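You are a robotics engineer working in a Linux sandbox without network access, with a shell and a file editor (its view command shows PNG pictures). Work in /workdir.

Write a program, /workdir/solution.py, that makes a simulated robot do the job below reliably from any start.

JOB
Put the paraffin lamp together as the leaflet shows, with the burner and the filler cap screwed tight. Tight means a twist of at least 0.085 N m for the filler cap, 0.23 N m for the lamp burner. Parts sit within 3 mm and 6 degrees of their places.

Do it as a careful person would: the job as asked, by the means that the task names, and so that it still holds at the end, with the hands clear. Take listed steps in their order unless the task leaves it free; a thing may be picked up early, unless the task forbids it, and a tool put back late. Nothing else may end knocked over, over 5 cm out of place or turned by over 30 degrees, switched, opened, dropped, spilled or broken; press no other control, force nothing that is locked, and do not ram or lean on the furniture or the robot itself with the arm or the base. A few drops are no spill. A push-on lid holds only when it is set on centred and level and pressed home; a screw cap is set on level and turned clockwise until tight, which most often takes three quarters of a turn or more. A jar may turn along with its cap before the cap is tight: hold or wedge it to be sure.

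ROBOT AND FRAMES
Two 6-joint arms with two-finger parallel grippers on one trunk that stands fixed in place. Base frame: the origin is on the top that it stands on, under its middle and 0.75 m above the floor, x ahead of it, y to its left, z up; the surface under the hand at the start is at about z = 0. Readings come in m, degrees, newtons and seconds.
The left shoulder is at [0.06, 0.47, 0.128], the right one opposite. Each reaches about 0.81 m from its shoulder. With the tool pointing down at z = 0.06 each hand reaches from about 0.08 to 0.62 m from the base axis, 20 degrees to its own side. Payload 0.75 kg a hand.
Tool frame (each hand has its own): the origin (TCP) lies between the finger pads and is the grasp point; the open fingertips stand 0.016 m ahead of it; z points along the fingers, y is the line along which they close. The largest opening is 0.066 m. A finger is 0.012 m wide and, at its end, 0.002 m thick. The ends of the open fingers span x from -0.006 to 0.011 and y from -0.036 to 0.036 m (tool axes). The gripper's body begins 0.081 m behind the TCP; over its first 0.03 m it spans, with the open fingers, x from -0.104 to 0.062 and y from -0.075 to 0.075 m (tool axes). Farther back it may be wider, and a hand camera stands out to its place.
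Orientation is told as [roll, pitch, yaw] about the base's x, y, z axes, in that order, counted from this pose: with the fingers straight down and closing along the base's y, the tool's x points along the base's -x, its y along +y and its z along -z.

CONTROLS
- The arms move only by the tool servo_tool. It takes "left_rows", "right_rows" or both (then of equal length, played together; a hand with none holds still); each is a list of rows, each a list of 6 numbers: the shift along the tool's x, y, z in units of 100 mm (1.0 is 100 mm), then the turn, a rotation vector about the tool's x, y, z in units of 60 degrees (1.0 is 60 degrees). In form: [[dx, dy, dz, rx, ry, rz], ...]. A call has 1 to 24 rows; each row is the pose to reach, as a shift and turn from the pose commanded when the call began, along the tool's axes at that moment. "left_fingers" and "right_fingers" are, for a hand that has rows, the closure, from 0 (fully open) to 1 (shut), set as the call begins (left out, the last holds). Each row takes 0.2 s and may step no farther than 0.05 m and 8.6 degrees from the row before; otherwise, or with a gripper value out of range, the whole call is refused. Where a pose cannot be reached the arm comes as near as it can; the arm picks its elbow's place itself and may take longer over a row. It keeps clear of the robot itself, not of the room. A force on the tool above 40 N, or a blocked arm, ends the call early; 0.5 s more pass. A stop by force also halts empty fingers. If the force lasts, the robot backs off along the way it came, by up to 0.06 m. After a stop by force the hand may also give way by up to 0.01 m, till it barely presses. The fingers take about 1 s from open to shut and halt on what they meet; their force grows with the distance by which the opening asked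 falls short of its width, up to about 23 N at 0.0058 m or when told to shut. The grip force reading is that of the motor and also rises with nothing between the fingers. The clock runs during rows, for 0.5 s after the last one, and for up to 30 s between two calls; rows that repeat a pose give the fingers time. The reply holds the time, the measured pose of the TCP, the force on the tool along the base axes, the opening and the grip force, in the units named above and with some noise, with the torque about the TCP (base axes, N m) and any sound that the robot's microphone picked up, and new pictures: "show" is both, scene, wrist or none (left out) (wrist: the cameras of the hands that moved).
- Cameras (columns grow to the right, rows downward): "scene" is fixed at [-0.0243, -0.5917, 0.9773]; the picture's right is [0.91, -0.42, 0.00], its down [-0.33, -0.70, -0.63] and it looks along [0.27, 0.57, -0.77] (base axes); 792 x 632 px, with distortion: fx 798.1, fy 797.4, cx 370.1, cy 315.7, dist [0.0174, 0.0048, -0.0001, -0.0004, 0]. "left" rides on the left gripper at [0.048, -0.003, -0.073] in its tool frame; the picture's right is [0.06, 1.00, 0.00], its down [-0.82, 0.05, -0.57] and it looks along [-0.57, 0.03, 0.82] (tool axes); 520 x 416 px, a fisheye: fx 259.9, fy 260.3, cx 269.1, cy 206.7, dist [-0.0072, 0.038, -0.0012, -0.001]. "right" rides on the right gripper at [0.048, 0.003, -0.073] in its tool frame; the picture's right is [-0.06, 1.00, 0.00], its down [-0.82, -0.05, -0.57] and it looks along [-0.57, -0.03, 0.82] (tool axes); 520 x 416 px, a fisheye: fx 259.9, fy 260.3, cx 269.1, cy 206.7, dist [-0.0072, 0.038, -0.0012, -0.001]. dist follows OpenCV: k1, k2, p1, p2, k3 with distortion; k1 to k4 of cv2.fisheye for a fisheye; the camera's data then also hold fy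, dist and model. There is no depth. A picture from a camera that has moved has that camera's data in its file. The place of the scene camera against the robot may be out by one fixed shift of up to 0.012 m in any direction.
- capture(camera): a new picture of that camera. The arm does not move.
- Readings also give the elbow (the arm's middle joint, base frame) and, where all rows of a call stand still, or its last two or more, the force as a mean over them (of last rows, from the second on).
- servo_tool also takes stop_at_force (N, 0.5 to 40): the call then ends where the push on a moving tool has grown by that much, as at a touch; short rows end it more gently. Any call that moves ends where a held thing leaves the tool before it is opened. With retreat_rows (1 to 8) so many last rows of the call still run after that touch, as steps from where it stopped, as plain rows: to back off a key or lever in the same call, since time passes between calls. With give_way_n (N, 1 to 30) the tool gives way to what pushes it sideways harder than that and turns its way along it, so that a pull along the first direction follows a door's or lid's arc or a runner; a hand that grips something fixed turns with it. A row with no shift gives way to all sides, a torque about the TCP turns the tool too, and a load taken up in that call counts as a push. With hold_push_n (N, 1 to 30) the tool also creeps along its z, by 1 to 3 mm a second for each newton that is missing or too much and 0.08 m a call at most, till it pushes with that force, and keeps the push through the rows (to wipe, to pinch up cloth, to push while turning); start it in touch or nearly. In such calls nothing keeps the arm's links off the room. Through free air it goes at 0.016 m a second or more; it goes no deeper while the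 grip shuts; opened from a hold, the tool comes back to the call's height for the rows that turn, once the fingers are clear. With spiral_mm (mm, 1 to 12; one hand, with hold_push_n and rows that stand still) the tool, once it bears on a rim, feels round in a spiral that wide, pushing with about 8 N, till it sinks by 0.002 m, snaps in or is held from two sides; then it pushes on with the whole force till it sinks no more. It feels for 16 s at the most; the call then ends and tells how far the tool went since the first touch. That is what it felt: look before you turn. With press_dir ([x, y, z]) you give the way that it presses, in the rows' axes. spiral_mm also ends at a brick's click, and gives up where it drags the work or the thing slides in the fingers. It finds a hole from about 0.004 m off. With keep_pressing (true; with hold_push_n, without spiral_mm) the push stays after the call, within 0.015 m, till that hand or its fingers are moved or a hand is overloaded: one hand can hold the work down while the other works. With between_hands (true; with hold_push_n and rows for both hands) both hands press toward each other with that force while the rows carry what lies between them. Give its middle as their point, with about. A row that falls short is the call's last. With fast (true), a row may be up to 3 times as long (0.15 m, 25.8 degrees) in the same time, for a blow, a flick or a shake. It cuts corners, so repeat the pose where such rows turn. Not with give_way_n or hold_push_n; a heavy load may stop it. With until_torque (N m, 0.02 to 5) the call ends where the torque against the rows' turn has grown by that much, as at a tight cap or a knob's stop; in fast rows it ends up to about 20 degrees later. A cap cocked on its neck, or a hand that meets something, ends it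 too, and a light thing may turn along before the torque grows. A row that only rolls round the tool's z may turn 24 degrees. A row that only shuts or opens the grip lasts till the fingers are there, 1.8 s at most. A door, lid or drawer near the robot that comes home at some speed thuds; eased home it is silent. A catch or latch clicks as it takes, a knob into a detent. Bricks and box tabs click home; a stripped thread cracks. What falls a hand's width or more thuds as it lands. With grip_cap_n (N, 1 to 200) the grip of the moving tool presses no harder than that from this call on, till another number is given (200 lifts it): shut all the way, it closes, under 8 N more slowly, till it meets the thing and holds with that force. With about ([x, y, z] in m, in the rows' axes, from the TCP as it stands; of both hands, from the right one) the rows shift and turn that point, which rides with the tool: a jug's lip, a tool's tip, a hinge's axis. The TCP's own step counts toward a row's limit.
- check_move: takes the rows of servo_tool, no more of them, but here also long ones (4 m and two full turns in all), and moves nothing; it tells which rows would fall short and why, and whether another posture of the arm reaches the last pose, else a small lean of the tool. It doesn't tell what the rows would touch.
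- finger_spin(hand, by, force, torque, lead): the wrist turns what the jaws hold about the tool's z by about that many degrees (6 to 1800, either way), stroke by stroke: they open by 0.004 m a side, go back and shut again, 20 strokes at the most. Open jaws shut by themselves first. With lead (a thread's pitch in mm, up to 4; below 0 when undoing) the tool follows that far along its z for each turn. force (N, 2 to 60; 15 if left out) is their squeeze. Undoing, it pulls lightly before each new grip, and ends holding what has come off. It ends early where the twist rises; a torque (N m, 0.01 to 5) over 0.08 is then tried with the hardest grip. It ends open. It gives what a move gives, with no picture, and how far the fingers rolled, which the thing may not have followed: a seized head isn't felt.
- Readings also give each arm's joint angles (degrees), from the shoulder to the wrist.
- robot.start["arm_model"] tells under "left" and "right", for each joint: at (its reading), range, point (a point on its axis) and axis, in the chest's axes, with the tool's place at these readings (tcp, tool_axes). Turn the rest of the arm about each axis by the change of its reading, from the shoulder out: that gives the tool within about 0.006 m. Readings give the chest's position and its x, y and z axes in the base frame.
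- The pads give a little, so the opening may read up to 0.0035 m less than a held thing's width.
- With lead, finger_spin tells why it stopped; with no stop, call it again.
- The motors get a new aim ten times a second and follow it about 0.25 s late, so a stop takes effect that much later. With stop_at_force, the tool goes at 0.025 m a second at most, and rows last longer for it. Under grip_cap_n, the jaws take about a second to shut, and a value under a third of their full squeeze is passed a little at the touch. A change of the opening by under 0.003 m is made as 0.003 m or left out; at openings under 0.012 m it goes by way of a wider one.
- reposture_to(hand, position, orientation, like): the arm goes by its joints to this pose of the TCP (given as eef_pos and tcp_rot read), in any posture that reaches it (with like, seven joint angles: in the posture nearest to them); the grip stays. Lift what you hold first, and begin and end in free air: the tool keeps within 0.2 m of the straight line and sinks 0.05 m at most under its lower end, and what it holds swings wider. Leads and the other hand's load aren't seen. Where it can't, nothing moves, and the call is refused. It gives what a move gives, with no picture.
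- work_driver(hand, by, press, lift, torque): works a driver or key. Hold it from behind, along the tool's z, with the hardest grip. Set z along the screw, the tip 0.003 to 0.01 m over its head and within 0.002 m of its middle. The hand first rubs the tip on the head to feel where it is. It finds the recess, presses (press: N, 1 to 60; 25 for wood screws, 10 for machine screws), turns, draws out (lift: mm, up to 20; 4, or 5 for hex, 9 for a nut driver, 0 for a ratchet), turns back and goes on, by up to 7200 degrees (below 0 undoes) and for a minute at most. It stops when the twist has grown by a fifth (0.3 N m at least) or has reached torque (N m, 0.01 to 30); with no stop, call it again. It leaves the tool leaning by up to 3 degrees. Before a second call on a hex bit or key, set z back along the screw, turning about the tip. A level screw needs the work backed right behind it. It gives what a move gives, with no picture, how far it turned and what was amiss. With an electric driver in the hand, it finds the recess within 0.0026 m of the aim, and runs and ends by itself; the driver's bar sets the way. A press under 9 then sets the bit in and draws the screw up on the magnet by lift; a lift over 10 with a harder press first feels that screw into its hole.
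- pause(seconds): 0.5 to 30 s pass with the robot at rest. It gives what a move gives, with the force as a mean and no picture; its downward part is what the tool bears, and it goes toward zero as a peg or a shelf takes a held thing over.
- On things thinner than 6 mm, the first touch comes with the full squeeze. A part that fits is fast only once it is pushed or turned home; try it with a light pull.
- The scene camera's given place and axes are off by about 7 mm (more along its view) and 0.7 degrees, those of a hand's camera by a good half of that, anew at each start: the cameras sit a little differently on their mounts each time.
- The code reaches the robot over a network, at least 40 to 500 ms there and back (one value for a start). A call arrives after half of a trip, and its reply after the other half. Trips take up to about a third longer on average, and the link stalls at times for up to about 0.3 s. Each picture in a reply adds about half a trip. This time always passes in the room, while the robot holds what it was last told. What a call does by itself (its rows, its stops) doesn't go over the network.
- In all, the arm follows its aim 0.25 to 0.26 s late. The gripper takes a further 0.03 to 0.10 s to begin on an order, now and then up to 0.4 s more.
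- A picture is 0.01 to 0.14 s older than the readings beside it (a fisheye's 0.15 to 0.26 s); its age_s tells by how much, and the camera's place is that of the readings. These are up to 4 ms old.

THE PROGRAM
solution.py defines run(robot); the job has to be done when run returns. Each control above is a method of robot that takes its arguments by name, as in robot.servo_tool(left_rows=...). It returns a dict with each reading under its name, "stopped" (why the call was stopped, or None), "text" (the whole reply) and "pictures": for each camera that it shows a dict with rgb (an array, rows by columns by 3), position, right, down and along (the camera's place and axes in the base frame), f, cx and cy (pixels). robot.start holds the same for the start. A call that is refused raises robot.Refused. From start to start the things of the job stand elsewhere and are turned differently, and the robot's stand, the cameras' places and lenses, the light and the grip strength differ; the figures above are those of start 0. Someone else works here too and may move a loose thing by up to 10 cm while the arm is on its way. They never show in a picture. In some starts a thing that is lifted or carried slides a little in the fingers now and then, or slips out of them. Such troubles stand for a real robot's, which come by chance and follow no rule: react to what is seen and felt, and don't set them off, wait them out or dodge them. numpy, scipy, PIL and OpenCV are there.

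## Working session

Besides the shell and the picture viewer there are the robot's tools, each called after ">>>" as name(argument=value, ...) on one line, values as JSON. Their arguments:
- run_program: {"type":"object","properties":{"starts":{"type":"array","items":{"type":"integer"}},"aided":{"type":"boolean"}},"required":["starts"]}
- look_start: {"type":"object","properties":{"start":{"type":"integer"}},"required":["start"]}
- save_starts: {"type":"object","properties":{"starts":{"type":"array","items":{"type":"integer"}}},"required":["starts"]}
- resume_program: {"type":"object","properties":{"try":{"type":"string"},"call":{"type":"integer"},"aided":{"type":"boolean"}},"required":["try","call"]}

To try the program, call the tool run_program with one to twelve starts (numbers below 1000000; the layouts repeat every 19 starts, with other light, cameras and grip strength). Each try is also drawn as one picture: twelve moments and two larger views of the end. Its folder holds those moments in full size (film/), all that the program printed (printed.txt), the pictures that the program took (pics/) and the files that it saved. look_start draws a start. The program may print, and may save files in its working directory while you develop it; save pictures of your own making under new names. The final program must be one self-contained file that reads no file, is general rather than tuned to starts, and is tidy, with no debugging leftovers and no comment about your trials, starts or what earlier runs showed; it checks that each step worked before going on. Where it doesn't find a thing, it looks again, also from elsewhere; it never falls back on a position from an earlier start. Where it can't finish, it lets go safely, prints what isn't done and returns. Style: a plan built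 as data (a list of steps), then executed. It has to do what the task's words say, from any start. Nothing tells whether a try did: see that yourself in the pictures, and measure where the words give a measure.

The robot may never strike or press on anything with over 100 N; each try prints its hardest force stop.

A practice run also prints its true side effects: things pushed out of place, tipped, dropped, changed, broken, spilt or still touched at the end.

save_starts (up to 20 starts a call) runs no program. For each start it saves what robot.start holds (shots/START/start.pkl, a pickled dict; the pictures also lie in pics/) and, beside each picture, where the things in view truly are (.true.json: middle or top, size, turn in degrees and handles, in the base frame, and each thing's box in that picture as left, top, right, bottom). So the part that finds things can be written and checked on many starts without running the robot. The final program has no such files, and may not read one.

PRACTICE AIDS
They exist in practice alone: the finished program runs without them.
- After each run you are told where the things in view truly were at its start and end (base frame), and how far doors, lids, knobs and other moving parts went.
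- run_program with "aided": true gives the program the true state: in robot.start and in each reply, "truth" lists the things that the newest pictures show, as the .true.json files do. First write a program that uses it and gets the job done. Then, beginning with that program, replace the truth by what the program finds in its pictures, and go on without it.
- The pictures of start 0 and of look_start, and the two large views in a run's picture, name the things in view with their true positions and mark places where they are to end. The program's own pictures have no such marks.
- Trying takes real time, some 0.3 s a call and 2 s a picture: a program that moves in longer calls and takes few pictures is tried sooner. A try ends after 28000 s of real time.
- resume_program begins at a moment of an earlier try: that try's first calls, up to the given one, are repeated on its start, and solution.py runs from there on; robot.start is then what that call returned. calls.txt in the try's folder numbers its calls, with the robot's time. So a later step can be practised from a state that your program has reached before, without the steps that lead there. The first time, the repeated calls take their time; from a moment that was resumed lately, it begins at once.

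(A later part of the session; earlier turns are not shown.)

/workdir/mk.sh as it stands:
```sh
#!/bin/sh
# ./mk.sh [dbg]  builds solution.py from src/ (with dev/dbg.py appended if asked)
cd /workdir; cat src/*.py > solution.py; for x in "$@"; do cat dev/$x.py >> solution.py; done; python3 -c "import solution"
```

```bash
cd /workdir && cat src/50_find.py src/55_parts.py
```

```text
# ---------------------------------------------------------------- finding things

def find_board(views):
    """The board's rough pose: where its rectangle best covers the green of the pictures."""
    X = grid((-0.1, -0.7, BOARD_TOP), 0.01, (100, 150, 1))[:, :, 0]
    green, count = 0, 1e-3
    for view in views:
        rgb, seen = sample(view.rgb, view.project(X)), view.sees(X.reshape(-1, 3), []).reshape(X.shape[:2])
        green, count = green + seen * np.clip(np.log(rgb[..., 1] / rgb[..., 0]) / 0.15 - 0.3, -1, 1), count + seen
    around, best = grid((-0.45, -0.45, BOARD_TOP / 2), 0.01, (91, 91, 1)).reshape(-1, 3), []
    for turn in np.arange(-90, 90, 3) * DEG:
        away = BOARD[0].distance(around @ rz(turn)).reshape(91, 91)
        match = cv2.filter2D(green / count, -1, np.where(away < 0, 1.0, -1.0 * (away < 0.04)), borderType=0)
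        best.append((match.max(), Pose(X.reshape(-1, 3)[match.argmax()] * [1, 1, 0], rz(turn))))
    return max(best, key=lambda found: found[0])[1]


def ground(board, X):
    """The height of what lies under these points: board or table."""
    return BOARD_TOP * (BOARD[0].distance(board.pose.local(X * [1, 1, 0] + EZ * BOARD_TOP / 2)) < 0)


def set_down(body, R, over, board):
    """The body's pose with these axes, resting with its middle over a point."""
    pose = Pose(over - R @ body.middle, R)
    X = pose(body.points)
    return pose.shifted(EZ * (ground(board, X) - X[:, 2]).max())


def resting(body, board, shift):
    """How a loose body may differ from its pose: freely along the ground, and in tilt at the board's edge."""
    pose = body.pose
    level = np.ptp(ground(board, pose(body.points))) == 0 and pose(body.points)[:, 2].min() < BOARD_TOP + 3 * MM
    tilt = np.clip(angle(pose.z, EZ * np.sign(pose.z[2] + 1e-9)) / DEG, 0.5, 2.5) if level else 2 * shift
    return spread([shift, shift, 0.5 if level else shift / 2], [tilt, tilt, 2.5 * shift], pose.R @ body.middle)


def ramp(value, low, high):
    return np.float32(np.clip((value - low) / (high - low), 0, 1))


def tint_maps(view, board):
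    """For each tint and pixel, a vote from 1 where it shows the tint to -1 where it shows table or board."""
    X = grid((-0.23, -0.45, BOARD_TOP / 2), 0.02, (24, 46, 1)).reshape(-1, 3)
    away, X = BOARD[0].distance(X), board.pose(X)
    seen, tones = view.sees(X, []), np.diff(np.log(view.rgb))
    zones = seen & (away < 0), seen & (away > 0.02)
    if min(zone.sum() for zone in zones) < 25:
        return None
    green, wood = (np.median(sample(tones, view.project(X[zone])[None])[0], 0) for zone in zones)
    span = max(green[0] - wood[0], 0.1)
    pale = (green[0] - tones[..., 0]) / span
    blue = tones[..., 1] - green[1] + np.clip(green[1] - wood[1], 0.1 * span, 0.7 * span) * pale
    over = view.mask(placed([board]))
    inside, outside = ndi.binary_erosion(over, iterations=4), ~ndi.binary_dilation(over, iterations=4)
    odd = np.maximum(inside * pale, outside * (1 - pale))
    grey, warm = (blue + 0.2 * odd) * ramp(blue, -0.07, -0.03) * ramp(blue, 0.25, 0.21), ramp(pale, 0.6, 0.9)
    plain = ramp(np.abs(blue), 0.1, 0.04) * ramp(odd, 0.45, 0.2)
    maps = {"blue": ramp(blue, 0.18, 0.22), "white": ramp(grey, 0.05, 0.09), "glass": ramp(grey, 0.03, 0.07),
            "brass": np.maximum(ramp(blue, -0.07, -0.11), 0.6 * warm * ramp(odd, 0.5, 0.8) * ramp(blue, 0.04, 0))}
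    maps = {tint: np.float16(match - (1 - match) * (0.2 + 0.8 * plain)).ravel() for tint, match in maps.items()}
    return {**maps, "dark": maps["white"], "plain": plain > 0.8}


def colours(view, maps, body, others):
    """The votes of the pixels on which the body should show."""
    X, tints = body.probes
    X = body.pose(X)
    seen, at = view.sees(X, placed({body, *others})), view.index(X)
    return np.concatenate([maps[tint][at[seen & (tints == tint)]] for tint in set(tints)], dtype=float)


class Clutter:
    """Whatever else lies on the table, as low columns up to the first height that a picture sees through."""

    CORNER, CELL, SHAPE = np.array([-0.06, -0.7, 0.005]), 0.01, (90, 140, 9)

    def __init__(self, heights):
        solid = np.arange(30) < heights[..., None]
        solid[0, 0, 0] = True
        self.table = (ndi.distance_transform_edt(~solid) - ndi.distance_transform_edt(solid)) * self.CELL

    def distance(self, X):
        return ndi.map_coordinates(self.table, ((X - self.CORNER) / self.CELL).T, order=1, mode="nearest")


class Evidence:
    """What some pictures tell about the space over the table."""

    CORNER, CELL, SHAPE = np.array([-0.06, -0.52, 0.0025]), 5 * MM, (164, 228, 30)
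    SURE = 3.5

    def __init__(self, views, board, known):
        self.board, self.known = board, []
        self.tints = {view: maps for view in views for maps in [tint_maps(view, board)] if maps}
        self.open = {view: np.ones(view.size[::-1], bool) for view in self.tints}
        self.places = grid(self.CORNER, self.CELL, self.SHAPE[:2] + (1,)).reshape(-1, 3)
        self.cells = {view: np.array([view.index(self.places + EZ * self.CELL * k) for k in range(self.SHAPE[2])])
                      for view in self.tints}
        self.on_board = ground(board, self.places).reshape(self.SHAPE[:2]) > 0
        for view in self.tints:
            self.cover(view, view.screens)
        for body in known:
            self.explain(body)

    def cover(self, view, solids):
        self.open[view] &= ~ndi.binary_dilation(view.mask(solids), iterations=3)
        self.open[view][0, 0] = False

    def explain(self, body):
        self.known.append(body)
        for view in self.tints:
            self.cover(view, placed([body]))

    def volume(self, tint):
        """The mean vote for a tint in each cell, layer by layer and with a margin."""
        total, count = 0, np.float32(1)
        for view, at in self.cells.items():
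            free = self.open[view].ravel()
            total, count = total + (np.float32(self.tints[view][tint]) * free)[at], count + free[at]
        return np.pad((total / count).reshape(-1, *self.SHAPE[:2]), ((0, 1), (50, 50), (50, 50)))

    def clutter(self):
        X, through, blocked = grid(Clutter.CORNER, Clutter.CELL, Clutter.SHAPE), 0, 0
        for view, maps in self.tints.items():
            at, plain = view.index(X), ndi.binary_opening(maps["plain"], iterations=3)
            through = through + (plain & self.open[view]).ravel()[at]
            blocked = blocked + (~plain & self.open[view]).ravel()[at]
        return Clutter(ndi.grey_opening(np.cumprod(through == 0, 2).sum(2) * (blocked[..., 0] > 1), 5))

    def fills(self, body, R, volumes):
        """For each place on the ground, how well the body with these axes fills its tints and no more."""
        X, tints = body.probes
        X = (X - body.middle) @ R.T
        floor = ((body.points - body.middle) @ R[2]).min()
        outer = X[ConvexHull(X[:, :2]).vertices]
        probes = [(tint, x, 1 / len(X)) for tint, x in zip(tints, X)]
        probes += [(body.solids[0].tint, x + 12 * MM * unit(x * [1, 1, 0]), -1 / len(outer)) for x in outer]
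        maps = np.zeros((2,) + self.SHAPE[:2], np.float32)
        for level in (0, 1):
            for tint, x, weight in probes:
                i, j, k = np.rint((x + EZ * (level * BOARD_TOP - floor - self.CORNER[2])) / self.CELL).astype(int)
                maps[level] += weight * volumes[tint][np.clip(k, 0, self.SHAPE[2]),
                                                      50 + i:50 + i + self.SHAPE[0], 50 + j:50 + j + self.SHAPE[1]]
        return np.where(self.on_board, maps[1], maps[0])

    def rims(self, body, R):
        """For each place on the ground, how well a circle shows where the standing body's top rim would be."""
        X = body.points @ R.T
        radius = norm(X[X[:, 2] > X[:, 2].max() - MM, :2]).max() / (self.CELL / 2)
        ring = grid((-36, -36), 1, (73, 73)) @ [1, 1j]
        ring = np.exp(-(np.abs(ring) - radius + 0.3) ** 2 + 2j * np.angle(ring)) / (11 * radius)
        plane = grid(self.CORNER * [1, 1, 0], self.CELL / 2, (2 * self.SHAPE[0], 2 * self.SHAPE[1], 1))[:, :, 0]
        maps = []
        for height in np.ptp(X[:, 2]) + np.array([0, BOARD_TOP]):
            total, count = 0, 1.0
            for view in self.tints:
                uv, seen = view.project(plane + EZ * height), self.open[view].ravel()[view.index(plane + EZ * height)]
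                gx, gy = np.gradient(sample(np.log(view.rgb) @ View.TONES.T, uv), axis=(0, 1))
                edge = np.square(gx + 1j * gy).sum(-1) * seen
                edge = edge / (np.abs(edge) + 0.015 ** 2)
                circle = cv2.filter2D(edge.real, -1, ring.real) + cv2.filter2D(edge.imag, -1, ring.imag)
                total, count = total + ndi.maximum_filter(circle, 2)[::2, ::2], count + seen[::2, ::2]
            maps.append(total / np.maximum(count, 4))
        return np.where(self.on_board, maps[1], maps[0])

    def peaks(self, scores):
        at = np.flatnonzero((scores == ndi.maximum_filter(scores, 7)) & (scores > max(0.1, scores.max() / 2)))
        return at[np.argsort(-scores.flat[at])][:5]

    def by_colour(self, body):
        """Poses at which the colours suggest the body, in one of the ways that it can rest."""
        volumes = {tint: self.volume(tint) for tint in {solid.tint for solid in body.solids}}
        for tilt in body.tilts:
            step = 360 if tilt % 180 == 0 and body.round else 15
            turns = [rz(heading * DEG) @ ry(tilt * DEG) for heading in range(0, 360, step)]
            maps = np.array([self.fills(body, R, volumes) for R in turns])
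            for at in self.peaks(maps.max(0)):
                R, place = turns[maps.reshape(len(turns), -1)[:, at].argmax()], self.places[at]
                pose = set_down(body, R, place, self.board)
                yield pose
                X = pose(body.points)
                off = ground(self.board, X) == 0
                if tilt % 180:
                    yield set_down(body, rz(np.pi) @ R, place, self.board)
                elif 0.3 < off.mean() < 1:
                    outward = unit((X[off].mean(0) - X[~off].mean(0)) * [1, 1, 0])
                    yield set_down(body, exp(np.cross(EZ, outward) * 18 * DEG) @ R, place, self.board)

    def by_rim(self, body):
        for R in (ry(tilt * DEG) for tilt in body.tilts if tilt % 180 == 0 and body.round):
            for at in self.peaks(self.rims(body, R)):
                yield set_down(body, R, self.places[at], self.board)

    def test(self, body, pose, shift):
        """Fit the body from this pose; returns how sure its edges and colours make it, and where it ends."""
        trial, belief = body.at(pose), Belief()
        belief.reset(trial, resting(trial, self.board, shift))
        support = belief.fit(list(self.tints), trial, self.known, 0)
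        if not support or np.mean(gaps(trial.pose(body.probes[0]), placed(self.known)) < 0) > 0.1:
            return 0, pose
        match = np.concatenate([[0]] + [colours(view, maps, trial, self.known) for view, maps in self.tints.items()])
        return (support - 0.18) * np.sqrt(belief.length) * np.clip(match.mean() + 0.5, 0, 1), trial.state

    def find(self, body):
        """How sure the body's likeliest pose is, and that pose."""
        def ranked(trials):
            return sorted(trials, key=lambda trial: -trial[0])

        shift = np.clip(body.solids[0].size / MM / 13, 4, 15)
        trials = [self.test(body, body.pose, 3) if body.state else (0, None)]
        if trials[0][0] > 1.5 * self.SURE:
            return trials[0]
        guesses = list(self.by_colour(body))
        trials = ranked(trials + [self.test(body, pose, shift) for pose in guesses])
        if trials[0][0] < 1.5 * self.SURE:
            trials = ranked(trials + [self.test(body, pose, 2 * shift) for pose in guesses]
                            + [self.test(body, pose, 4) for pose in self.by_rim(body)])
        again = [pose for _, pose in trials[:3] if pose]
        if again and abs(again[0].z[2]) > 0.8 and 180 in body.tilts:
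            again.append(again[0] * Pose(2 * body.middle, DOWN))
        if again and not body.round:
            trials += [self.test(body, again[0] * Pose(EY * way), shift) for way in (-0.09, -0.045, 0.045, 0.09)]
        return ranked(trials + [self.test(body, pose, 3) for pose in again])[0]

    def turn(self, body):
        """Turn the body about its axis till its solids off the axis lie on their edges."""
        sides = Body("sides", [s for s in body.solids if norm(s.middle[:2]) > 0.01])
        axial = Body("rest", [s for s in body.solids if s not in sides.solids], body.pose)

        def merit(pose):
            sides.state = pose
            outlines = [Outline(view, sides, self.known + [axial]) for view in self.tints]
            return sum(o.merit(o.uv[None], 0)[0] - 0.15 * len(o.X) for o in outlines if len(o.locate(Belief())))

        if sides.solids:
            turns = np.arange(0, 360, 4) * DEG
            body.state = max((body.pose * Pose(R=rz(turn)) for turn in turns), key=merit)
            body.state = self.test(body, body.state, 1)[1]

    def assign(self, wanted):
        """Place the wanted bodies, the surest first; those that aren't found are left without a pose."""
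        found = {body: self.find(body) for body in wanted}
        while found and max(sure for sure, _ in found.values()) > self.SURE:
            body = max(found, key=lambda candidate: found[candidate][0])
            body.state, body.parent = found.pop(body)[1], None
            self.turn(body)
            self.explain(body)
            for other, (sure, pose) in found.items():
                if sure > self.SURE and self.test(other, pose, 1)[0] < 0.7 * sure:
                    found[other] = self.find(other)
        if 0 < len(found) < len(wanted):
            return self.assign(list(found))
        for body in found:
            body.state = body.parent = None


# ---------------------------------------------------------------- the parts, and how to hold them

Grip = namedtuple("Grip", "tool width cost")
PLAY = 12 * MM


@cache
def finger_points():
    """Points of the shut fingers, and the side to which each one opens."""
    points = [(side, solid.surface(6 * MM if solid.corners[:, 2].max() > 0 else 12 * MM)) for side, solid in FINGERS]
    return np.vstack([X for _, X in points]), np.concatenate([[side] * len(X) for side, X in points])


def fingers_at(opening):
    X, sides = finger_points()
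    return X + np.outer(sides, EY * min(opening, WIDEST) / 2)


class Part(Body):
    """A loose thing, with the tilts (degrees) at which it can rest and the force (N) to hold it with.

    Its pinches, the best first, tell where the pads may lie: off its axis, above its foot, and how far apart (mm).
    """

    def __init__(self, name, solids, tilts, squeeze=0, pinches=()):
        super().__init__(name, solids)
        self.tilts, self.squeeze, self.pinches = tilts, squeeze, np.array(pinches) * MM

    @cached_property
    def grips(self):
        """The tool's poses on the part at which only the pads touch it."""
        grips, solids = [], [(solid, Pose()) for solid in self.solids if isinstance(solid, Lathe)]
        for (rank, (aside, height, width)), lean in product(enumerate(self.pinches), np.arange(-180, 180, 11.25)):
            R = tool_axes(0, lean * DEG)
            tool = Pose([0, aside, height] - R @ PADS, R)
            shut = tool(fingers_at(width + 4 * MM))
            coming = np.vstack([backed(tool, way)(fingers_at(width + PLAY)) for way in np.arange(8) * 10 * MM])
            palm = gaps(self.points, [(solid, tool) for solid in PALM]).min()
            if gaps(shut, solids).min() > 0.8 * MM and gaps(coming, solids).min() > 1.5 * MM and palm > 10 * MM:
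                grips.append(Grip(tool, width, 0.15 * rank + 0.25 * (lean / 45) ** 2))
        return grips

    def reverse(self, views, others):
        """Turn the pose end over end if the pictures ask for it; tells whether they did."""
        return False


class Cap(Part):
    """Its outline is the same both ways up: only the hollow at its foot tells the ends apart."""

    RINGS = np.array([[rz(turn)[:, 0] * radius for turn in np.arange(24) * 15 * DEG] for radius in (6.3, 10.3)]) * MM

    def reverse(self, views, others):
        turned, ends = self.pose * Pose(2 * self.middle, DOWN), [(0.5 / MM, False)]
        for view, end in product(views, (self.pose, turned)):
            to, X = end.p - view.camera.pose.p, end(self.RINGS)
            seen = view.sees(X[1], placed(others))
            if seen.mean() > 0.7:
                inner, outer = np.log(sample(view.rgb, view.project(X)).sum(-1))
                hollow = np.median(np.abs(inner - outer)[seen]) > 0.16
                ends.append((view.f[0] * (to @ end.z) / (to @ to), hollow == (end is turned)))
        if max(ends)[1]:
            self.state = self.state * Pose(2 * self.middle, DOWN)
        return max(ends)[1]


def make_parts():
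    return {part.name: part for part in (
        Cap("filler cap", CAP, (0, 90, 180), 40, [(0, 5.5, 24.4), (0, 8, 24.4)]),
        Part("wick", WICK, (0, 90, 180), 11, [(0, 40, 29.8), (0, 27, 29.8)]),
        Part("burner", BURNER, (0, 74, 108, 180), 22, [(0, 42.5, 57.6), (0, 45, 57.6), (0, 14, 50.6)]),
        Part("flame spreader", SPREADER, (0, 90, 180), 14, [(0, 26, 24)]),
        Part("shade ring", RING, (0, 180), 200, [(65.8, 14, 10), (-65.8, 14, 10)]),
        Part("chimney", CHIMNEY, (0, 96, 180), 15, [(0, 112, 39.2), (0, 100, 39.2), (0, 44, 57.6), (0, 8, 50)]),
        Part("shade", SHADE, (0, 180), 200, [(0, 70, 59.6), (0, 72.5, 59.6)]))}
```

```bash
cd /workdir && ./mk.sh && cp solution.py old/sol_040_clean.py && awk 'length>120' solution.py | wc -l && grep -n "truth\|pickle\|open(\|DBG\|import " solution.py && wc -l solution.py && (python3 -m pyflakes solution.py 2>/dev/null || true)
```

```text
0
8:from collections import namedtuple
9:from contextlib import suppress
10:from functools import cache, cached_property
11:from itertools import pairwise, product
13:import cv2
14:import numpy as np
15:from scipy import ndimage as ndi
16:from scipy.spatial import ConvexHull
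17:from scipy.spatial.transform import Rotation
1253:    def open(self, width):
1412:            arm.open(width)
1834:        arm.open(self.grip.width + PLAY)
1999:            arm.open(width + 10 * MM)
2041:                arm.open(max(arm.opening + PLAY / 2, self.grip.width + PLAY if self.grip else 0))
2074 solution.py
```

>>> run_program(starts=[200,201,202,203,204,205,206,207,208], aided=false)

```text
start 200: the program ran to its end; ended at 1674 s after 745 calls; force stops 0; side effects: none; picture: runs/040_start200/film.png
truly, at the start (base frame, m): round wick middle [0.141, 0.236, 0.027], turned 33.0 degrees; flame spreader middle [0.418, 0.105, 0.03], turned 151.0 degrees; shade ring middle [0.42, -0.2, 0.026], turned -12.0 degrees; lamp chimney middle [0.594, 0.002, 0.026], turned 77.0 degrees; opal lamp shade middle [0.351, 0.348, 0.052], turned 178.0 degrees; filler cap middle [0.178, 0.181, 0.019], turned -117.0 degrees; lamp burner middle [0.151, 0.055, 0.032], turned 101.0 degrees; khaki shorts middle [0.341, -0.424, 0.034], its own corners (two of the hem, then the upper outer ends) [[0.351, -0.378, 0.001], [0.222, -0.387, 0.001], [0.223, -0.491, 0.006], [0.371, -0.517, 0.002]], the middle of its top edge [0.265, -0.444, 0.001], 18% lying open; lamp font middle [0.29, 0.09, 0.095], turned -90.0 degrees; paraffin lamp leaflet middle [0.599, 0.375, 0.133], turned -86.0 degrees; lamp board middle [0.32, 0.09, 0.012], turned -90.0 degrees
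truly, at the end (base frame, m): shade ring middle [0.29, 0.09, 0.168], turned 66.0 degrees; lamp chimney middle [0.291, 0.091, 0.221], turned 159.0 degrees; opal lamp shade middle [0.291, 0.089, 0.213], turned 102.0 degrees; filler cap middle [0.29, 0.038, 0.128], turned 152.0 degrees; lamp burner middle [0.29, 0.091, 0.145], turned -147.0 degrees; khaki shorts middle [0.341, -0.424, 0.034], its own corners (two of the hem, then the upper outer ends) [[0.351, -0.378, 0.001], [0.222, -0.387, 0.001], [0.223, -0.491, 0.006], [0.371, -0.517, 0.002]], the middle of its top edge [0.265, -0.444, 0.001], 18% lying open; paraffin lamp leaflet middle [0.599, 0.375, 0.133], turned -86.0 degrees
chimney: the right arm stopped: stopped in row 10 (right hand): the held thing left the tool; the commanded pose is now the measured one
The lamp is put together.

start 201: the program ran to its end; ended at 1412 s after 781 calls; force stops 0; side effects: none; picture: runs/040_start201/film.png
truly, at the start (base frame, m): round wick middle [0.227, 0.393, 0.039], turned -29.0 degrees; flame spreader middle [0.286, -0.272, 0.03], turned 39.0 degrees; shade ring middle [0.412, -0.267, 0.026], turned 77.0 degrees; lamp chimney middle [0.388, 0.225, 0.079], turned -165.0 degrees; opal lamp shade middle [0.261, 0.267, 0.052], turned -77.0 degrees; filler cap middle [0.186, 0.136, 0.019], turned 24.0 degrees; lamp burner middle [0.177, -0.132, 0.037], turned -111.0 degrees; lamp font middle [0.29, 0.04, 0.095], turned -90.0 degrees; lamp board middle [0.32, 0.04, 0.012], turned -90.0 degrees; paraffin lamp leaflet middle [0.591, 0.298, 0.133], turned -90.0 degrees
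truly, at the end (base frame, m): shade ring middle [0.288, 0.043, 0.168], turned 142.0 degrees; lamp chimney middle [0.288, 0.043, 0.221], turned 161.0 degrees; opal lamp shade middle [0.287, 0.042, 0.213], turned -94.0 degrees; filler cap middle [0.287, -0.01, 0.128], turned 15.0 degrees; lamp burner middle [0.287, 0.042, 0.145], turned -96.0 degrees; khaki shorts middle [0.341, -0.473, 0.034], its own corners (two of the hem, then the upper outer ends) [[0.351, -0.428, 0.001], [0.222, -0.437, 0.001], [0.223, -0.541, 0.006], [0.371, -0.567, 0.002]], the middle of its top edge [0.265, -0.494, 0.001], 18% lying open; paraffin lamp leaflet middle [0.591, 0.298, 0.133], turned -90.0 degrees
The lamp is put together.

start 202: the program ran to its end; ended at 1380 s after 646 calls; force stops 0; side effects: none; picture: runs/040_start202/film.png
truly, at the start (base frame, m): round wick middle [0.127, -0.071, 0.015], turned 89.0 degrees; flame spreader middle [0.323, -0.093, 0.03], turned 156.0 degrees; shade ring middle [0.442, -0.173, 0.026], turned 72.0 degrees; lamp chimney middle [0.141, 0.264, 0.067], turned 131.0 degrees; opal lamp shade middle [0.344, 0.291, 0.052], turned -180.0 degrees; filler cap middle [0.415, 0.104, 0.019], turned 16.0 degrees; lamp burner middle [0.151, -0.24, 0.032], turned 105.0 degrees; lamp font middle [0.29, 0.04, 0.095], turned -90.0 degrees; lamp board middle [0.32, 0.04, 0.012], turned -90.0 degrees; khaki shorts middle [0.341, -0.473, 0.034], its own corners (two of the hem, then the upper outer ends) [[0.351, -0.428, 0.001], [0.222, -0.437, 0.001], [0.223, -0.541, 0.006], [0.371, -0.567, 0.002]], the middle of its top edge [0.265, -0.494, 0.001], 18% lying open; paraffin lamp leaflet middle [0.615, 0.295, 0.133],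 turned -87.0 degrees
truly, at the end (base frame, m): shade ring middle [0.288, 0.043, 0.168], turned 142.0 degrees; lamp chimney middle [0.287, 0.043, 0.221], turned 155.0 degrees; opal lamp shade middle [0.288, 0.043, 0.213], turned 125.0 degrees; filler cap middle [0.287, -0.009, 0.128], turned 91.0 degrees; khaki shorts middle [0.341, -0.473, 0.034], its own corners (two of the hem, then the upper outer ends) [[0.351, -0.428, 0.001], [0.222, -0.437, 0.001], [0.223, -0.541, 0.006], [0.371, -0.567, 0.002]], the middle of its top edge [0.265, -0.494, 0.001], 18% lying open
The lamp is put together.

start 203: the program ran to its end; ended at 1472 s after 763 calls; force stops 0; side effects: none; picture: runs/040_start203/film.png
truly, at the start (base frame, m): round wick middle [0.12, -0.043, 0.015], turned 92.0 degrees; flame spreader middle [0.183, -0.184, 0.03], turned 103.0 degrees; shade ring middle [0.465, -0.098, 0.026], turned -90.0 degrees; lamp chimney middle [0.43, 0.042, 0.079], turned 46.0 degrees; opal lamp shade middle [0.33, 0.376, 0.052], turned 154.0 degrees; filler cap middle [0.192, 0.37, 0.019], turned 130.0 degrees; lamp burner middle [0.17, 0.177, 0.037], turned -143.0 degrees; khaki shorts middle [0.341, -0.474, 0.034], its own corners (two of the hem, then the upper outer ends) [[0.351, -0.428, 0.001], [0.222, -0.437, 0.001], [0.223, -0.541, 0.006], [0.371, -0.567, 0.002]], the middle of its top edge [0.265, -0.494, 0.001], 18% lying open; lamp font middle [0.29, 0.04, 0.095], turned -90.0 degrees; paraffin lamp leaflet middle [0.61, 0.329, 0.133], turned -86.0 degrees; lamp board middle [0.32, 0.04, 0.012], turned -90.0 degrees
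truly, at the end (base frame, m): shade ring middle [0.289, 0.041, 0.168], turned -110.0 degrees; lamp chimney middle [0.289, 0.041, 0.221], turned 70.0 degrees; opal lamp shade middle [0.289, 0.042, 0.213], turned 114.0 degrees; filler cap middle [0.289, -0.01, 0.128], turned -98.0 degrees; lamp burner middle [0.288, 0.043, 0.145], turned -119.0 degrees; khaki shorts middle [0.341, -0.474, 0.034], its own corners (two of the hem, then the upper outer ends) [[0.351, -0.428, 0.001], [0.222, -0.437, 0.001], [0.223, -0.541, 0.006], [0.371, -0.567, 0.002]], the middle of its top edge [0.265, -0.494, 0.001], 18% lying open; paraffin lamp leaflet middle [0.61, 0.329, 0.133], turned -86.0 degrees
The lamp is put together.

start 204: the program ran to its end; ended at 1507 s after 765 calls; force stops 0; side effects: none; picture: runs/040_start204/film.png
truly, at the start (base frame, m): round wick middle [0.191, 0.381, 0.039], turned 119.0 degrees; flame spreader middle [0.416, -0.264, 0.03], turned 15.0 degrees; shade ring middle [0.411, -0.101, 0.026], turned 134.0 degrees; lamp chimney middle [0.24, 0.274, 0.079], turned 36.0 degrees; opal lamp shade middle [0.38, 0.36, 0.052], turned -90.0 degrees; filler cap middle [0.177, 0.055, 0.019], turned 174.0 degrees; lamp burner middle [0.227, -0.07, 0.037], turned 29.0 degrees; khaki shorts middle [0.341, -0.424, 0.034], its own corners (two of the hem, then the upper outer ends) [[0.351, -0.378, 0.001], [0.222, -0.387, 0.001], [0.223, -0.491, 0.006], [0.371, -0.517, 0.002]], the middle of its top edge [0.265, -0.444, 0.001], 18% lying open; lamp font middle [0.29, 0.09, 0.095], turned -90.0 degrees; lamp board middle [0.32, 0.09, 0.012], turned -90.0 degrees; paraffin lamp leaflet middle [0.614, 0.371, 0.133], turned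 -85.0 degrees
truly, at the end (base frame, m): shade ring middle [0.289, 0.091, 0.168], turned -168.0 degrees; lamp chimney middle [0.288, 0.091, 0.221], turned 17.0 degrees; opal lamp shade middle [0.288, 0.091, 0.213], turned -139.0 degrees; filler cap middle [0.288, 0.039, 0.128], turned -146.0 degrees; lamp burner middle [0.29, 0.091, 0.145], turned 49.0 degrees; khaki shorts middle [0.341, -0.424, 0.034], its own corners (two of the hem, then the upper outer ends) [[0.351, -0.378, 0.001], [0.222, -0.387, 0.001], [0.223, -0.491, 0.006], [0.371, -0.517, 0.002]], the middle of its top edge [0.265, -0.444, 0.001], 18% lying open; paraffin lamp leaflet middle [0.614, 0.371, 0.133], turned -85.0 degrees
The lamp is put together.

start 205: the program ran to its end; ended at 1336 s after 662 calls; force stops 0; side effects: none; picture: runs/040_start205/film.png
truly, at the start (base frame, m): round wick middle [0.333, -0.059, 0.039], turned 60.0 degrees; flame spreader middle [0.187, -0.028, 0.03], turned 55.0 degrees; shade ring middle [0.459, -0.086, 0.026], turned -87.0 degrees; lamp chimney middle [0.385, 0.225, 0.079], turned -90.0 degrees; opal lamp shade middle [0.377, 0.454, 0.052], turned -43.0 degrees; filler cap middle [0.246, 0.388, 0.019], turned 113.0 degrees; lamp burner middle [0.154, 0.223, 0.032], turned -163.0 degrees; lamp font middle [0.29, 0.09, 0.095], turned -90.0 degrees; khaki shorts middle [0.341, -0.424, 0.034], its own corners (two of the hem, then the upper outer ends) [[0.351, -0.378, 0.001], [0.222, -0.387, 0.001], [0.223, -0.491, 0.006], [0.371, -0.517, 0.002]], the middle of its top edge [0.265, -0.444, 0.001], 18% lying open; lamp board middle [0.32, 0.09, 0.012], turned -90.0 degrees; paraffin lamp leaflet middle [0.608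, 0.35, 0.133], turned -83.0 degrees
truly, at the end (base frame, m): shade ring middle [0.29, 0.091, 0.168], turned -26.0 degrees; lamp chimney middle [0.29, 0.09, 0.221], turned -118.0 degrees; opal lamp shade middle [0.29, 0.09, 0.213], turned -107.0 degrees; filler cap middle [0.289, 0.039, 0.128], turned 70.0 degrees; khaki shorts middle [0.341, -0.424, 0.034], its own corners (two of the hem, then the upper outer ends) [[0.351, -0.378, 0.001], [0.222, -0.387, 0.001], [0.223, -0.491, 0.006], [0.371, -0.517, 0.002]], the middle of its top edge [0.265, -0.444, 0.001], 18% lying open; paraffin lamp leaflet middle [0.608, 0.35, 0.133], turned -83.0 degrees
The lamp is put together.

start 206: the program ran to its end; ended at 1411 s after 755 calls; force stops 0; side effects: none; picture: runs/040_start206/film.png
truly, at the start (base frame, m): round wick middle [0.125, 0.16, 0.015], turned -88.0 degrees; flame spreader middle [0.412, -0.089, 0.03], turned 27.0 degrees; shade ring middle [0.433, -0.231, 0.026], turned 116.0 degrees; lamp chimney middle [0.357, 0.199, 0.079], turned 89.0 degrees; opal lamp shade middle [0.35, 0.402, 0.052], turned -93.0 degrees; filler cap middle [0.418, 0.277, 0.019], turned -155.0 degrees; lamp burner middle [0.268, -0.259, 0.037], turned 149.0 degrees; lamp font middle [0.29, 0.04, 0.095], turned -90.0 degrees; lamp board middle [0.32, 0.04, 0.012], turned -90.0 degrees; paraffin lamp leaflet middle [0.627, 0.288, 0.133], turned -91.0 degrees
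truly, at the end (base frame, m): shade ring middle [0.289, 0.042, 0.168], turned -127.0 degrees; lamp chimney middle [0.288, 0.041, 0.221], turned 72.0 degrees; opal lamp shade middle [0.289, 0.041, 0.213], turned -117.0 degrees; filler cap middle [0.287, -0.011, 0.128], turned -168.0 degrees; lamp burner middle [0.289, 0.042, 0.145], turned 156.0 degrees; khaki shorts middle [0.341, -0.473, 0.034], its own corners (two of the hem, then the upper outer ends) [[0.351, -0.428, 0.001], [0.222, -0.437, 0.001], [0.223, -0.541, 0.006], [0.371, -0.567, 0.002]], the middle of its top edge [0.265, -0.494, 0.001], 18% lying open
shade ring: the shade ring isn't where it should be
The lamp is put together.

start 207: the program ran to its end; ended at 1807 s after 931 calls; force stops 0; side effects: none; picture: runs/040_start207/film.png
truly, at the start (base frame, m): round wick middle [0.265, 0.36, 0.039], turned 149.0 degrees; flame spreader middle [0.46, 0.043, 0.03], turned 15.0 degrees; shade ring middle [0.482, -0.168, 0.023], turned -120.0 degrees; lamp chimney middle [0.058, 0.117, 0.026], turned -82.0 degrees; opal lamp shade middle [0.38, 0.36, 0.052], turned -90.0 degrees; filler cap middle [0.141, 0.123, 0.007], turned 167.0 degrees; lamp burner middle [0.322, -0.106, 0.037], turned 175.0 degrees; lamp font middle [0.29, 0.09, 0.095], turned -90.0 degrees; khaki shorts middle [0.341, -0.424, 0.034], its own corners (two of the hem, then the upper outer ends) [[0.351, -0.378, 0.001], [0.222, -0.387, 0.001], [0.223, -0.491, 0.006], [0.371, -0.517, 0.002]], the middle of its top edge [0.265, -0.444, 0.001], 18% lying open; lamp board middle [0.32, 0.09, 0.012], turned -90.0 degrees; paraffin lamp leaflet middle [0.609, 0.389, 0.133], turned -83.0 degrees
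truly, at the end (base frame, m): shade ring middle [0.289, 0.091, 0.168], turned -45.0 degrees; lamp chimney middle [0.289, 0.092, 0.221], turned -62.0 degrees; opal lamp shade middle [0.29, 0.09, 0.213], turned -139.0 degrees; filler cap middle [0.289, 0.039, 0.128], turned 157.0 degrees; lamp burner middle [0.289, 0.092, 0.145], turned 162.0 degrees; khaki shorts middle [0.341, -0.424, 0.034], its own corners (two of the hem, then the upper outer ends) [[0.351, -0.378, 0.001], [0.222, -0.387, 0.001], [0.223, -0.491, 0.006], [0.371, -0.517, 0.002]], the middle of its top edge [0.265, -0.444, 0.001], 18% lying open; paraffin lamp leaflet middle [0.609, 0.389, 0.133], turned -83.0 degrees
The lamp is put together.

start 208: the program ran to its end; ended at 2024 s after 968 calls; force stops 0; side effects: none; picture: runs/040_start208/film.png
truly, at the start (base frame, m): round wick middle [0.415, 0.08, 0.039], turned 14.0 degrees; flame spreader middle [0.15, -0.077, 0.018], turned 70.0 degrees; shade ring middle [0.453, -0.225, 0.026], turned 121.0 degrees; lamp chimney middle [0.26, 0.209, 0.079], turned 179.0 degrees; opal lamp shade middle [0.38, 0.31, 0.052], turned -90.0 degrees; filler cap middle [0.147, 0.229, 0.007], turned -164.0 degrees; lamp burner middle [0.142, 0.067, 0.025], turned 27.0 degrees; lamp font middle [0.29, 0.04, 0.095], turned -90.0 degrees; lamp board middle [0.32, 0.04, 0.012], turned -90.0 degrees; paraffin lamp leaflet middle [0.626, 0.318, 0.133], turned -100.0 degrees
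truly, at the end (base frame, m): shade ring middle [0.289, 0.041, 0.168], turned -167.0 degrees; lamp chimney middle [0.29, 0.041, 0.221], turned 170.0 degrees; opal lamp shade middle [0.29, 0.04, 0.213], turned -92.0 degrees; filler cap middle [0.289, -0.011, 0.128], turned 105.0 degrees; lamp burner middle [0.29, 0.041, 0.145], turned 43.0 degrees; khaki shorts middle [0.341, -0.473, 0.034], its own corners (two of the hem, then the upper outer ends) [[0.351, -0.428, 0.001], [0.222, -0.437, 0.001], [0.223, -0.541, 0.006], [0.371, -0.567, 0.002]], the middle of its top edge [0.265, -0.494, 0.001], 18% lying open
filler cap: the left arm can't go straight on
filler cap: the filler cap doesn't go in
The lamp is put together.
```

```bash
cd /workdir && ls runs/040_start208 runs/040_start208/film && ls runs/040_start208/pics | wc -l && head -c 1500 runs/040_start208/calls.txt && cat runs/040_start208/printed.txt | head; cat dev/tight.py
```

```text
runs/040_start208:
calls.txt
film
film.png
pics
printed.txt
solution.py

runs/040_start208/film:
00_0s.png
01_53s.png
02_161s.png
03_250s.png
04_457s.png
05_669s.png
06_875s.png
07_1082s.png
08_1320s.png
09_1572s.png
10_1887s.png
11_2024s.png
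556
1 0.9 s reposture_to
2 2.0 s reposture_to
3 7.3 s servo_tool
4 12.3 s servo_tool
5 17.0 s servo_tool
6 21.5 s servo_tool
7 25.9 s servo_tool
8 26.2 s capture
9 27.3 s capture
10 32.0 s servo_tool
11 36.3 s servo_tool
12 36.6 s capture
13 41.9 s servo_tool
14 42.3 s capture
15 47.0 s servo_tool
16 47.3 s capture
17 53.1 s servo_tool
18 58.5 s servo_tool
19 58.9 s capture
20 63.6 s servo_tool
21 68.1 s servo_tool
22 68.4 s capture
23 73.8 s servo_tool
24 74.1 s capture
25 78.8 s servo_tool
26 79.1 s capture
27 85.0 s servo_tool
28 90.5 s servo_tool
29 116.4 s capture
30 123.0 s servo_tool
31 127.4 s servo_tool
32 131.9 s servo_tool
33 132.2 s capture
34 136.0 s servo_tool
35 139.4 s servo_tool
36 139.7 s capture
37 143.1 s servo_tool
38 145.5 s servo_tool
39 149.5 s servo_tool
40 149.9 s capture
41 156.1 s servo_tool
42 161.3 s servo_tool
43 166.6 s servo_tool
44 166.9 s capture
45 167.6 s capture
46 173.1 s servo_tool
47 177.3 s servo_tool
48 181.5 s servo_tool
49 181.9 s capture
50 182.3 s capture
51 187.4 s servo_tool
52 192.0 s servo_tool
53 196.5 s servo_tool
54 200.9 s servo_tool
55 201.2 s capture
56 201.7 s capture
57 204.3 s servo_tool
58 205.6 s servo_tool
59 206.8 s servo_tool
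60 208.0 s servo_tool
61 208.3 s capture
62 208.8 s capture
63 210.8 s servo_tool
64 213.7 s servo_tool
65 213.9 s capture
66 214.4 s capture
67 216.8 s servo_tool
68 218.5 s servo_tool
69 221.8 s servo_tool
70 222.1 s capture
71 222.5 s capture
72 224.9 s servo_tool
73 225.2 s capture
74 225.7filler cap: the left arm can't go straight on
filler cap: the filler cap doesn't go in
The lamp is put together.
"""python3 dev/tight.py RUN..: per screw step: strokes, true turn, last readings, final height"""
import sys, re, glob
for d in [x for a in sys.argv[1:] for x in sorted(glob.glob('runs/' + a + '*'))]:
    out, T, Y, h = [], [], [], None
    for l in open(d + '/log.txt'):
        if 'STROKE' in l: T, Y = [], []
        m = re.search(r'see (filler|burner).*yaw (\S+)', l)
        if m: Y.append(float(m.group(2)))
        m = re.search(r'misfit at 0 \[\s*(\S+)\s+(\S+)', l)
        if m: h = m.group(2)
        if ' TW ' in l: T.append([x.split(':') for x in l.split('TW')[1].split()])
        if 'JOINED filler' in l or 'JOINED burner' in l:
            turn = sum((a - b + 20) % 360 - 20 for a, b in zip(Y, Y[1:]))
            out.append('n%d true%.0f h%s end %s max%.2f' % (len(T), turn, h, '/'.join('%d' % round(100 * float(s[-1][1])) for s in T[-4:]), max(float(x[1]) for s in T for x in s)))
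    print(d[5:], *out, sep=' | ')
```

View /workdir/runs/040_start208/film.png

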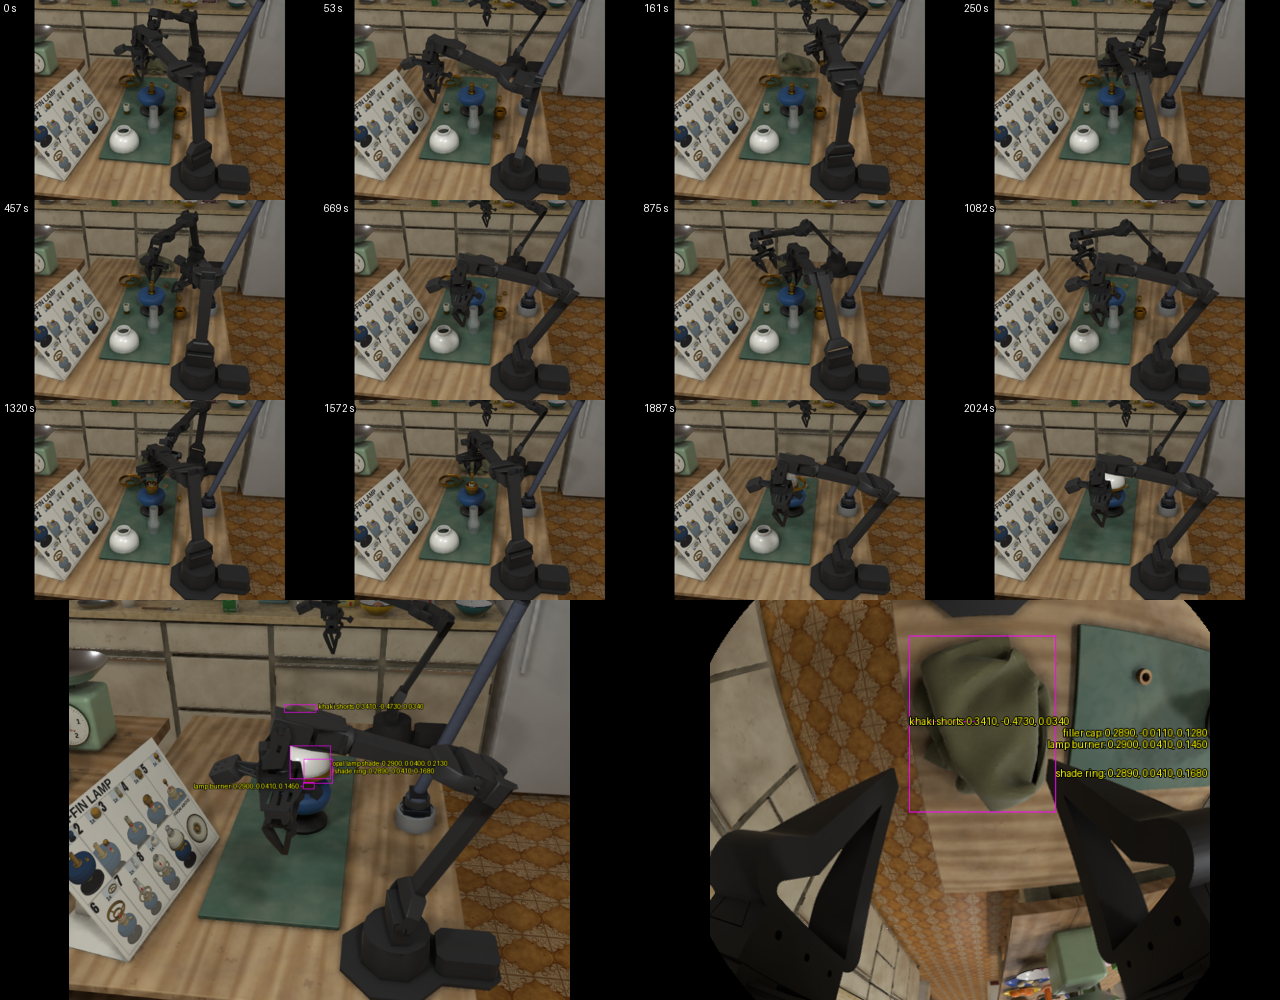

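```bash
cd /workdir && grep -n "reposture" runs/040_start208/calls.txt | head -20 | tr '\n' ';'; ls runs/040_start208/pics | grep png | head -120 | tr '\n' ' '; cat dev/mont.py
```

```text
1:1 0.9 s reposture_to;2:2 2.0 s reposture_to;90:90 250.7 s reposture_to;91:91 251.7 s reposture_to;235:235 523.4 s reposture_to;236:236 524.6 s reposture_to;963:963 2002.1 s reposture_to;964:964 2003.2 s reposture_to;000_left.png 000_right.png 000_scene.png 011_scene.png 012_left.png 016_left.png 019_left.png 022_left.png 027_right.png 031_right.png 034_right.png 037_right.png 042_scene.png 048_left.png 052_left.png 057_left.png 062_left.png 063_scene.png 068_left.png 069_right.png 076_left.png 077_right.png 082_left.png 083_right.png 087_left.png 088_right.png 092_left.png 093_right.png 096_left.png 097_right.png 099_left.png 1000_left.png 1001_right.png 1007_left.png 1008_right.png 100_right.png 1013_left.png 1014_right.png 104_left.png 105_right.png 109_left.png 110_right.png 125_scene.png 126_left.png 129_left.png 132_left.png 134_left.png 138_right.png 141_right.png 143_right.png 146_right.png 149_scene.png 153_right.png 156_right.png 162_right.png 164_right.png 165_scene.png 169_right.png 170_left.png 172_right.png 174_left.png 178_right.png 179_left.png 183_right.png 184_left.png 186_right.png 187_left.png 189_right.png 190_left.png 201_right.png 202_left.png 205_right.png 206_left.png 208_right.png 209_left.png 211_right.png 212_left.png 216_right.png 217_left.png 222_right.png 223_left.png 225_right.png 226_left.png 228_right.png 229_left.png 234_right.png 235_left.png 241_right.png 242_left.png 252_right.png 253_left.png 255_right.png 256_left.png 259_right.png 260_left.png 263_right.png 264_left.png 268_right.png 269_left.png 274_scene.png 275_left.png 276_right.png 284_right.png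 291_right.png 297_right.png 302_scene.png 303_left.png 306_left.png 308_left.png 310_left.png 314_right.png 317_right.png 319_right.png 321_right.png 324_scene.png 327_right.png 330_right.png 334_right.png 338_right.png 339_scene.png import cv2,sys,numpy as np
def mont(files,out,cols=3,scale=1.0,rot=False,gamma=1.0):
    ims=[]
    for f in files:
        i=cv2.imread(f) if isinstance(f,str) else f
        if rot: i=i[::-1,::-1].copy()
        if gamma!=1: i=(255*(i/255.)**gamma).astype(np.uint8)
        i=cv2.resize(i,None,fx=scale,fy=scale,interpolation=cv2.INTER_CUBIC if scale>1 else cv2.INTER_AREA)
        if isinstance(f,str): cv2.putText(i,f.split('/')[-1],(3,14),0,0.5,(0,255,255),1)
        ims.append(i)
    H=max(i.shape[0] for i in ims);W=max(i.shape[1] for i in ims)
    ims=[np.pad(i,((0,H-i.shape[0]),(0,W-i.shape[1]),(0,0))) for i in ims]
    while len(ims)%cols: ims.append(np.zeros_like(ims[0]))
    cv2.imwrite(out,np.vstack([np.hstack(ims[k:k+cols]) for k in range(0,len(ims),cols)]))
if __name__=='__main__':
    import argparse
    a=argparse.ArgumentParser();a.add_argument('out');a.add_argument('files',nargs='+');a.add_argument('-c',type=int,default=3);a.add_argument('-s',type=float,default=1);a.add_argument('-r',action='store_true');a.add_argument('-g',type=float,default=1)
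    a=a.parse_args();mont(a.files,a.out,a.c,a.s,a.r,a.g)
```

```bash
cd /workdir && P=runs/040_start208/pics; python3 dev/mont.py tmp/a.png $P/062_left.png $P/069_right.png $P/087_left.png $P/088_right.png $P/109_left.png $P/110_right.png $P/169_right.png $P/170_left.png $P/189_right.png $P/190_left.png $P/241_right.png $P/242_left.png -c 4 -s 0.8 -r -g 0.7
```

```text
(no output)
```

View /workdir/tmp/a.png

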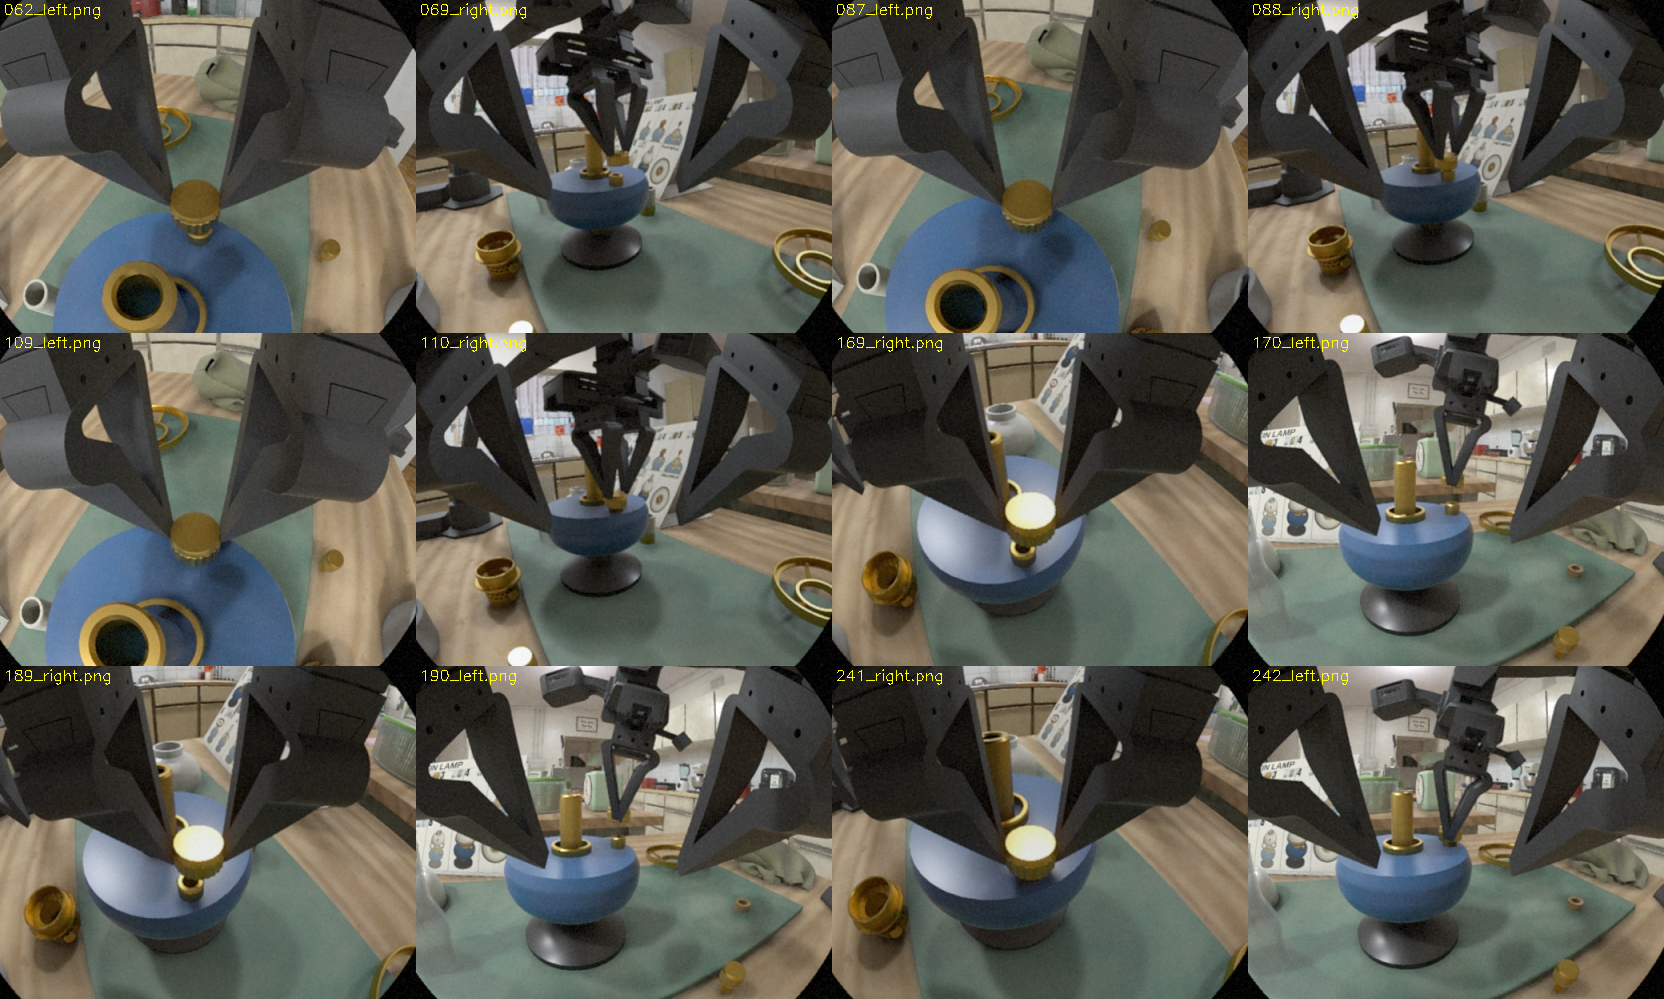

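```bash
cd /workdir && ./mk.sh dbg
```

```text
(no output)
```

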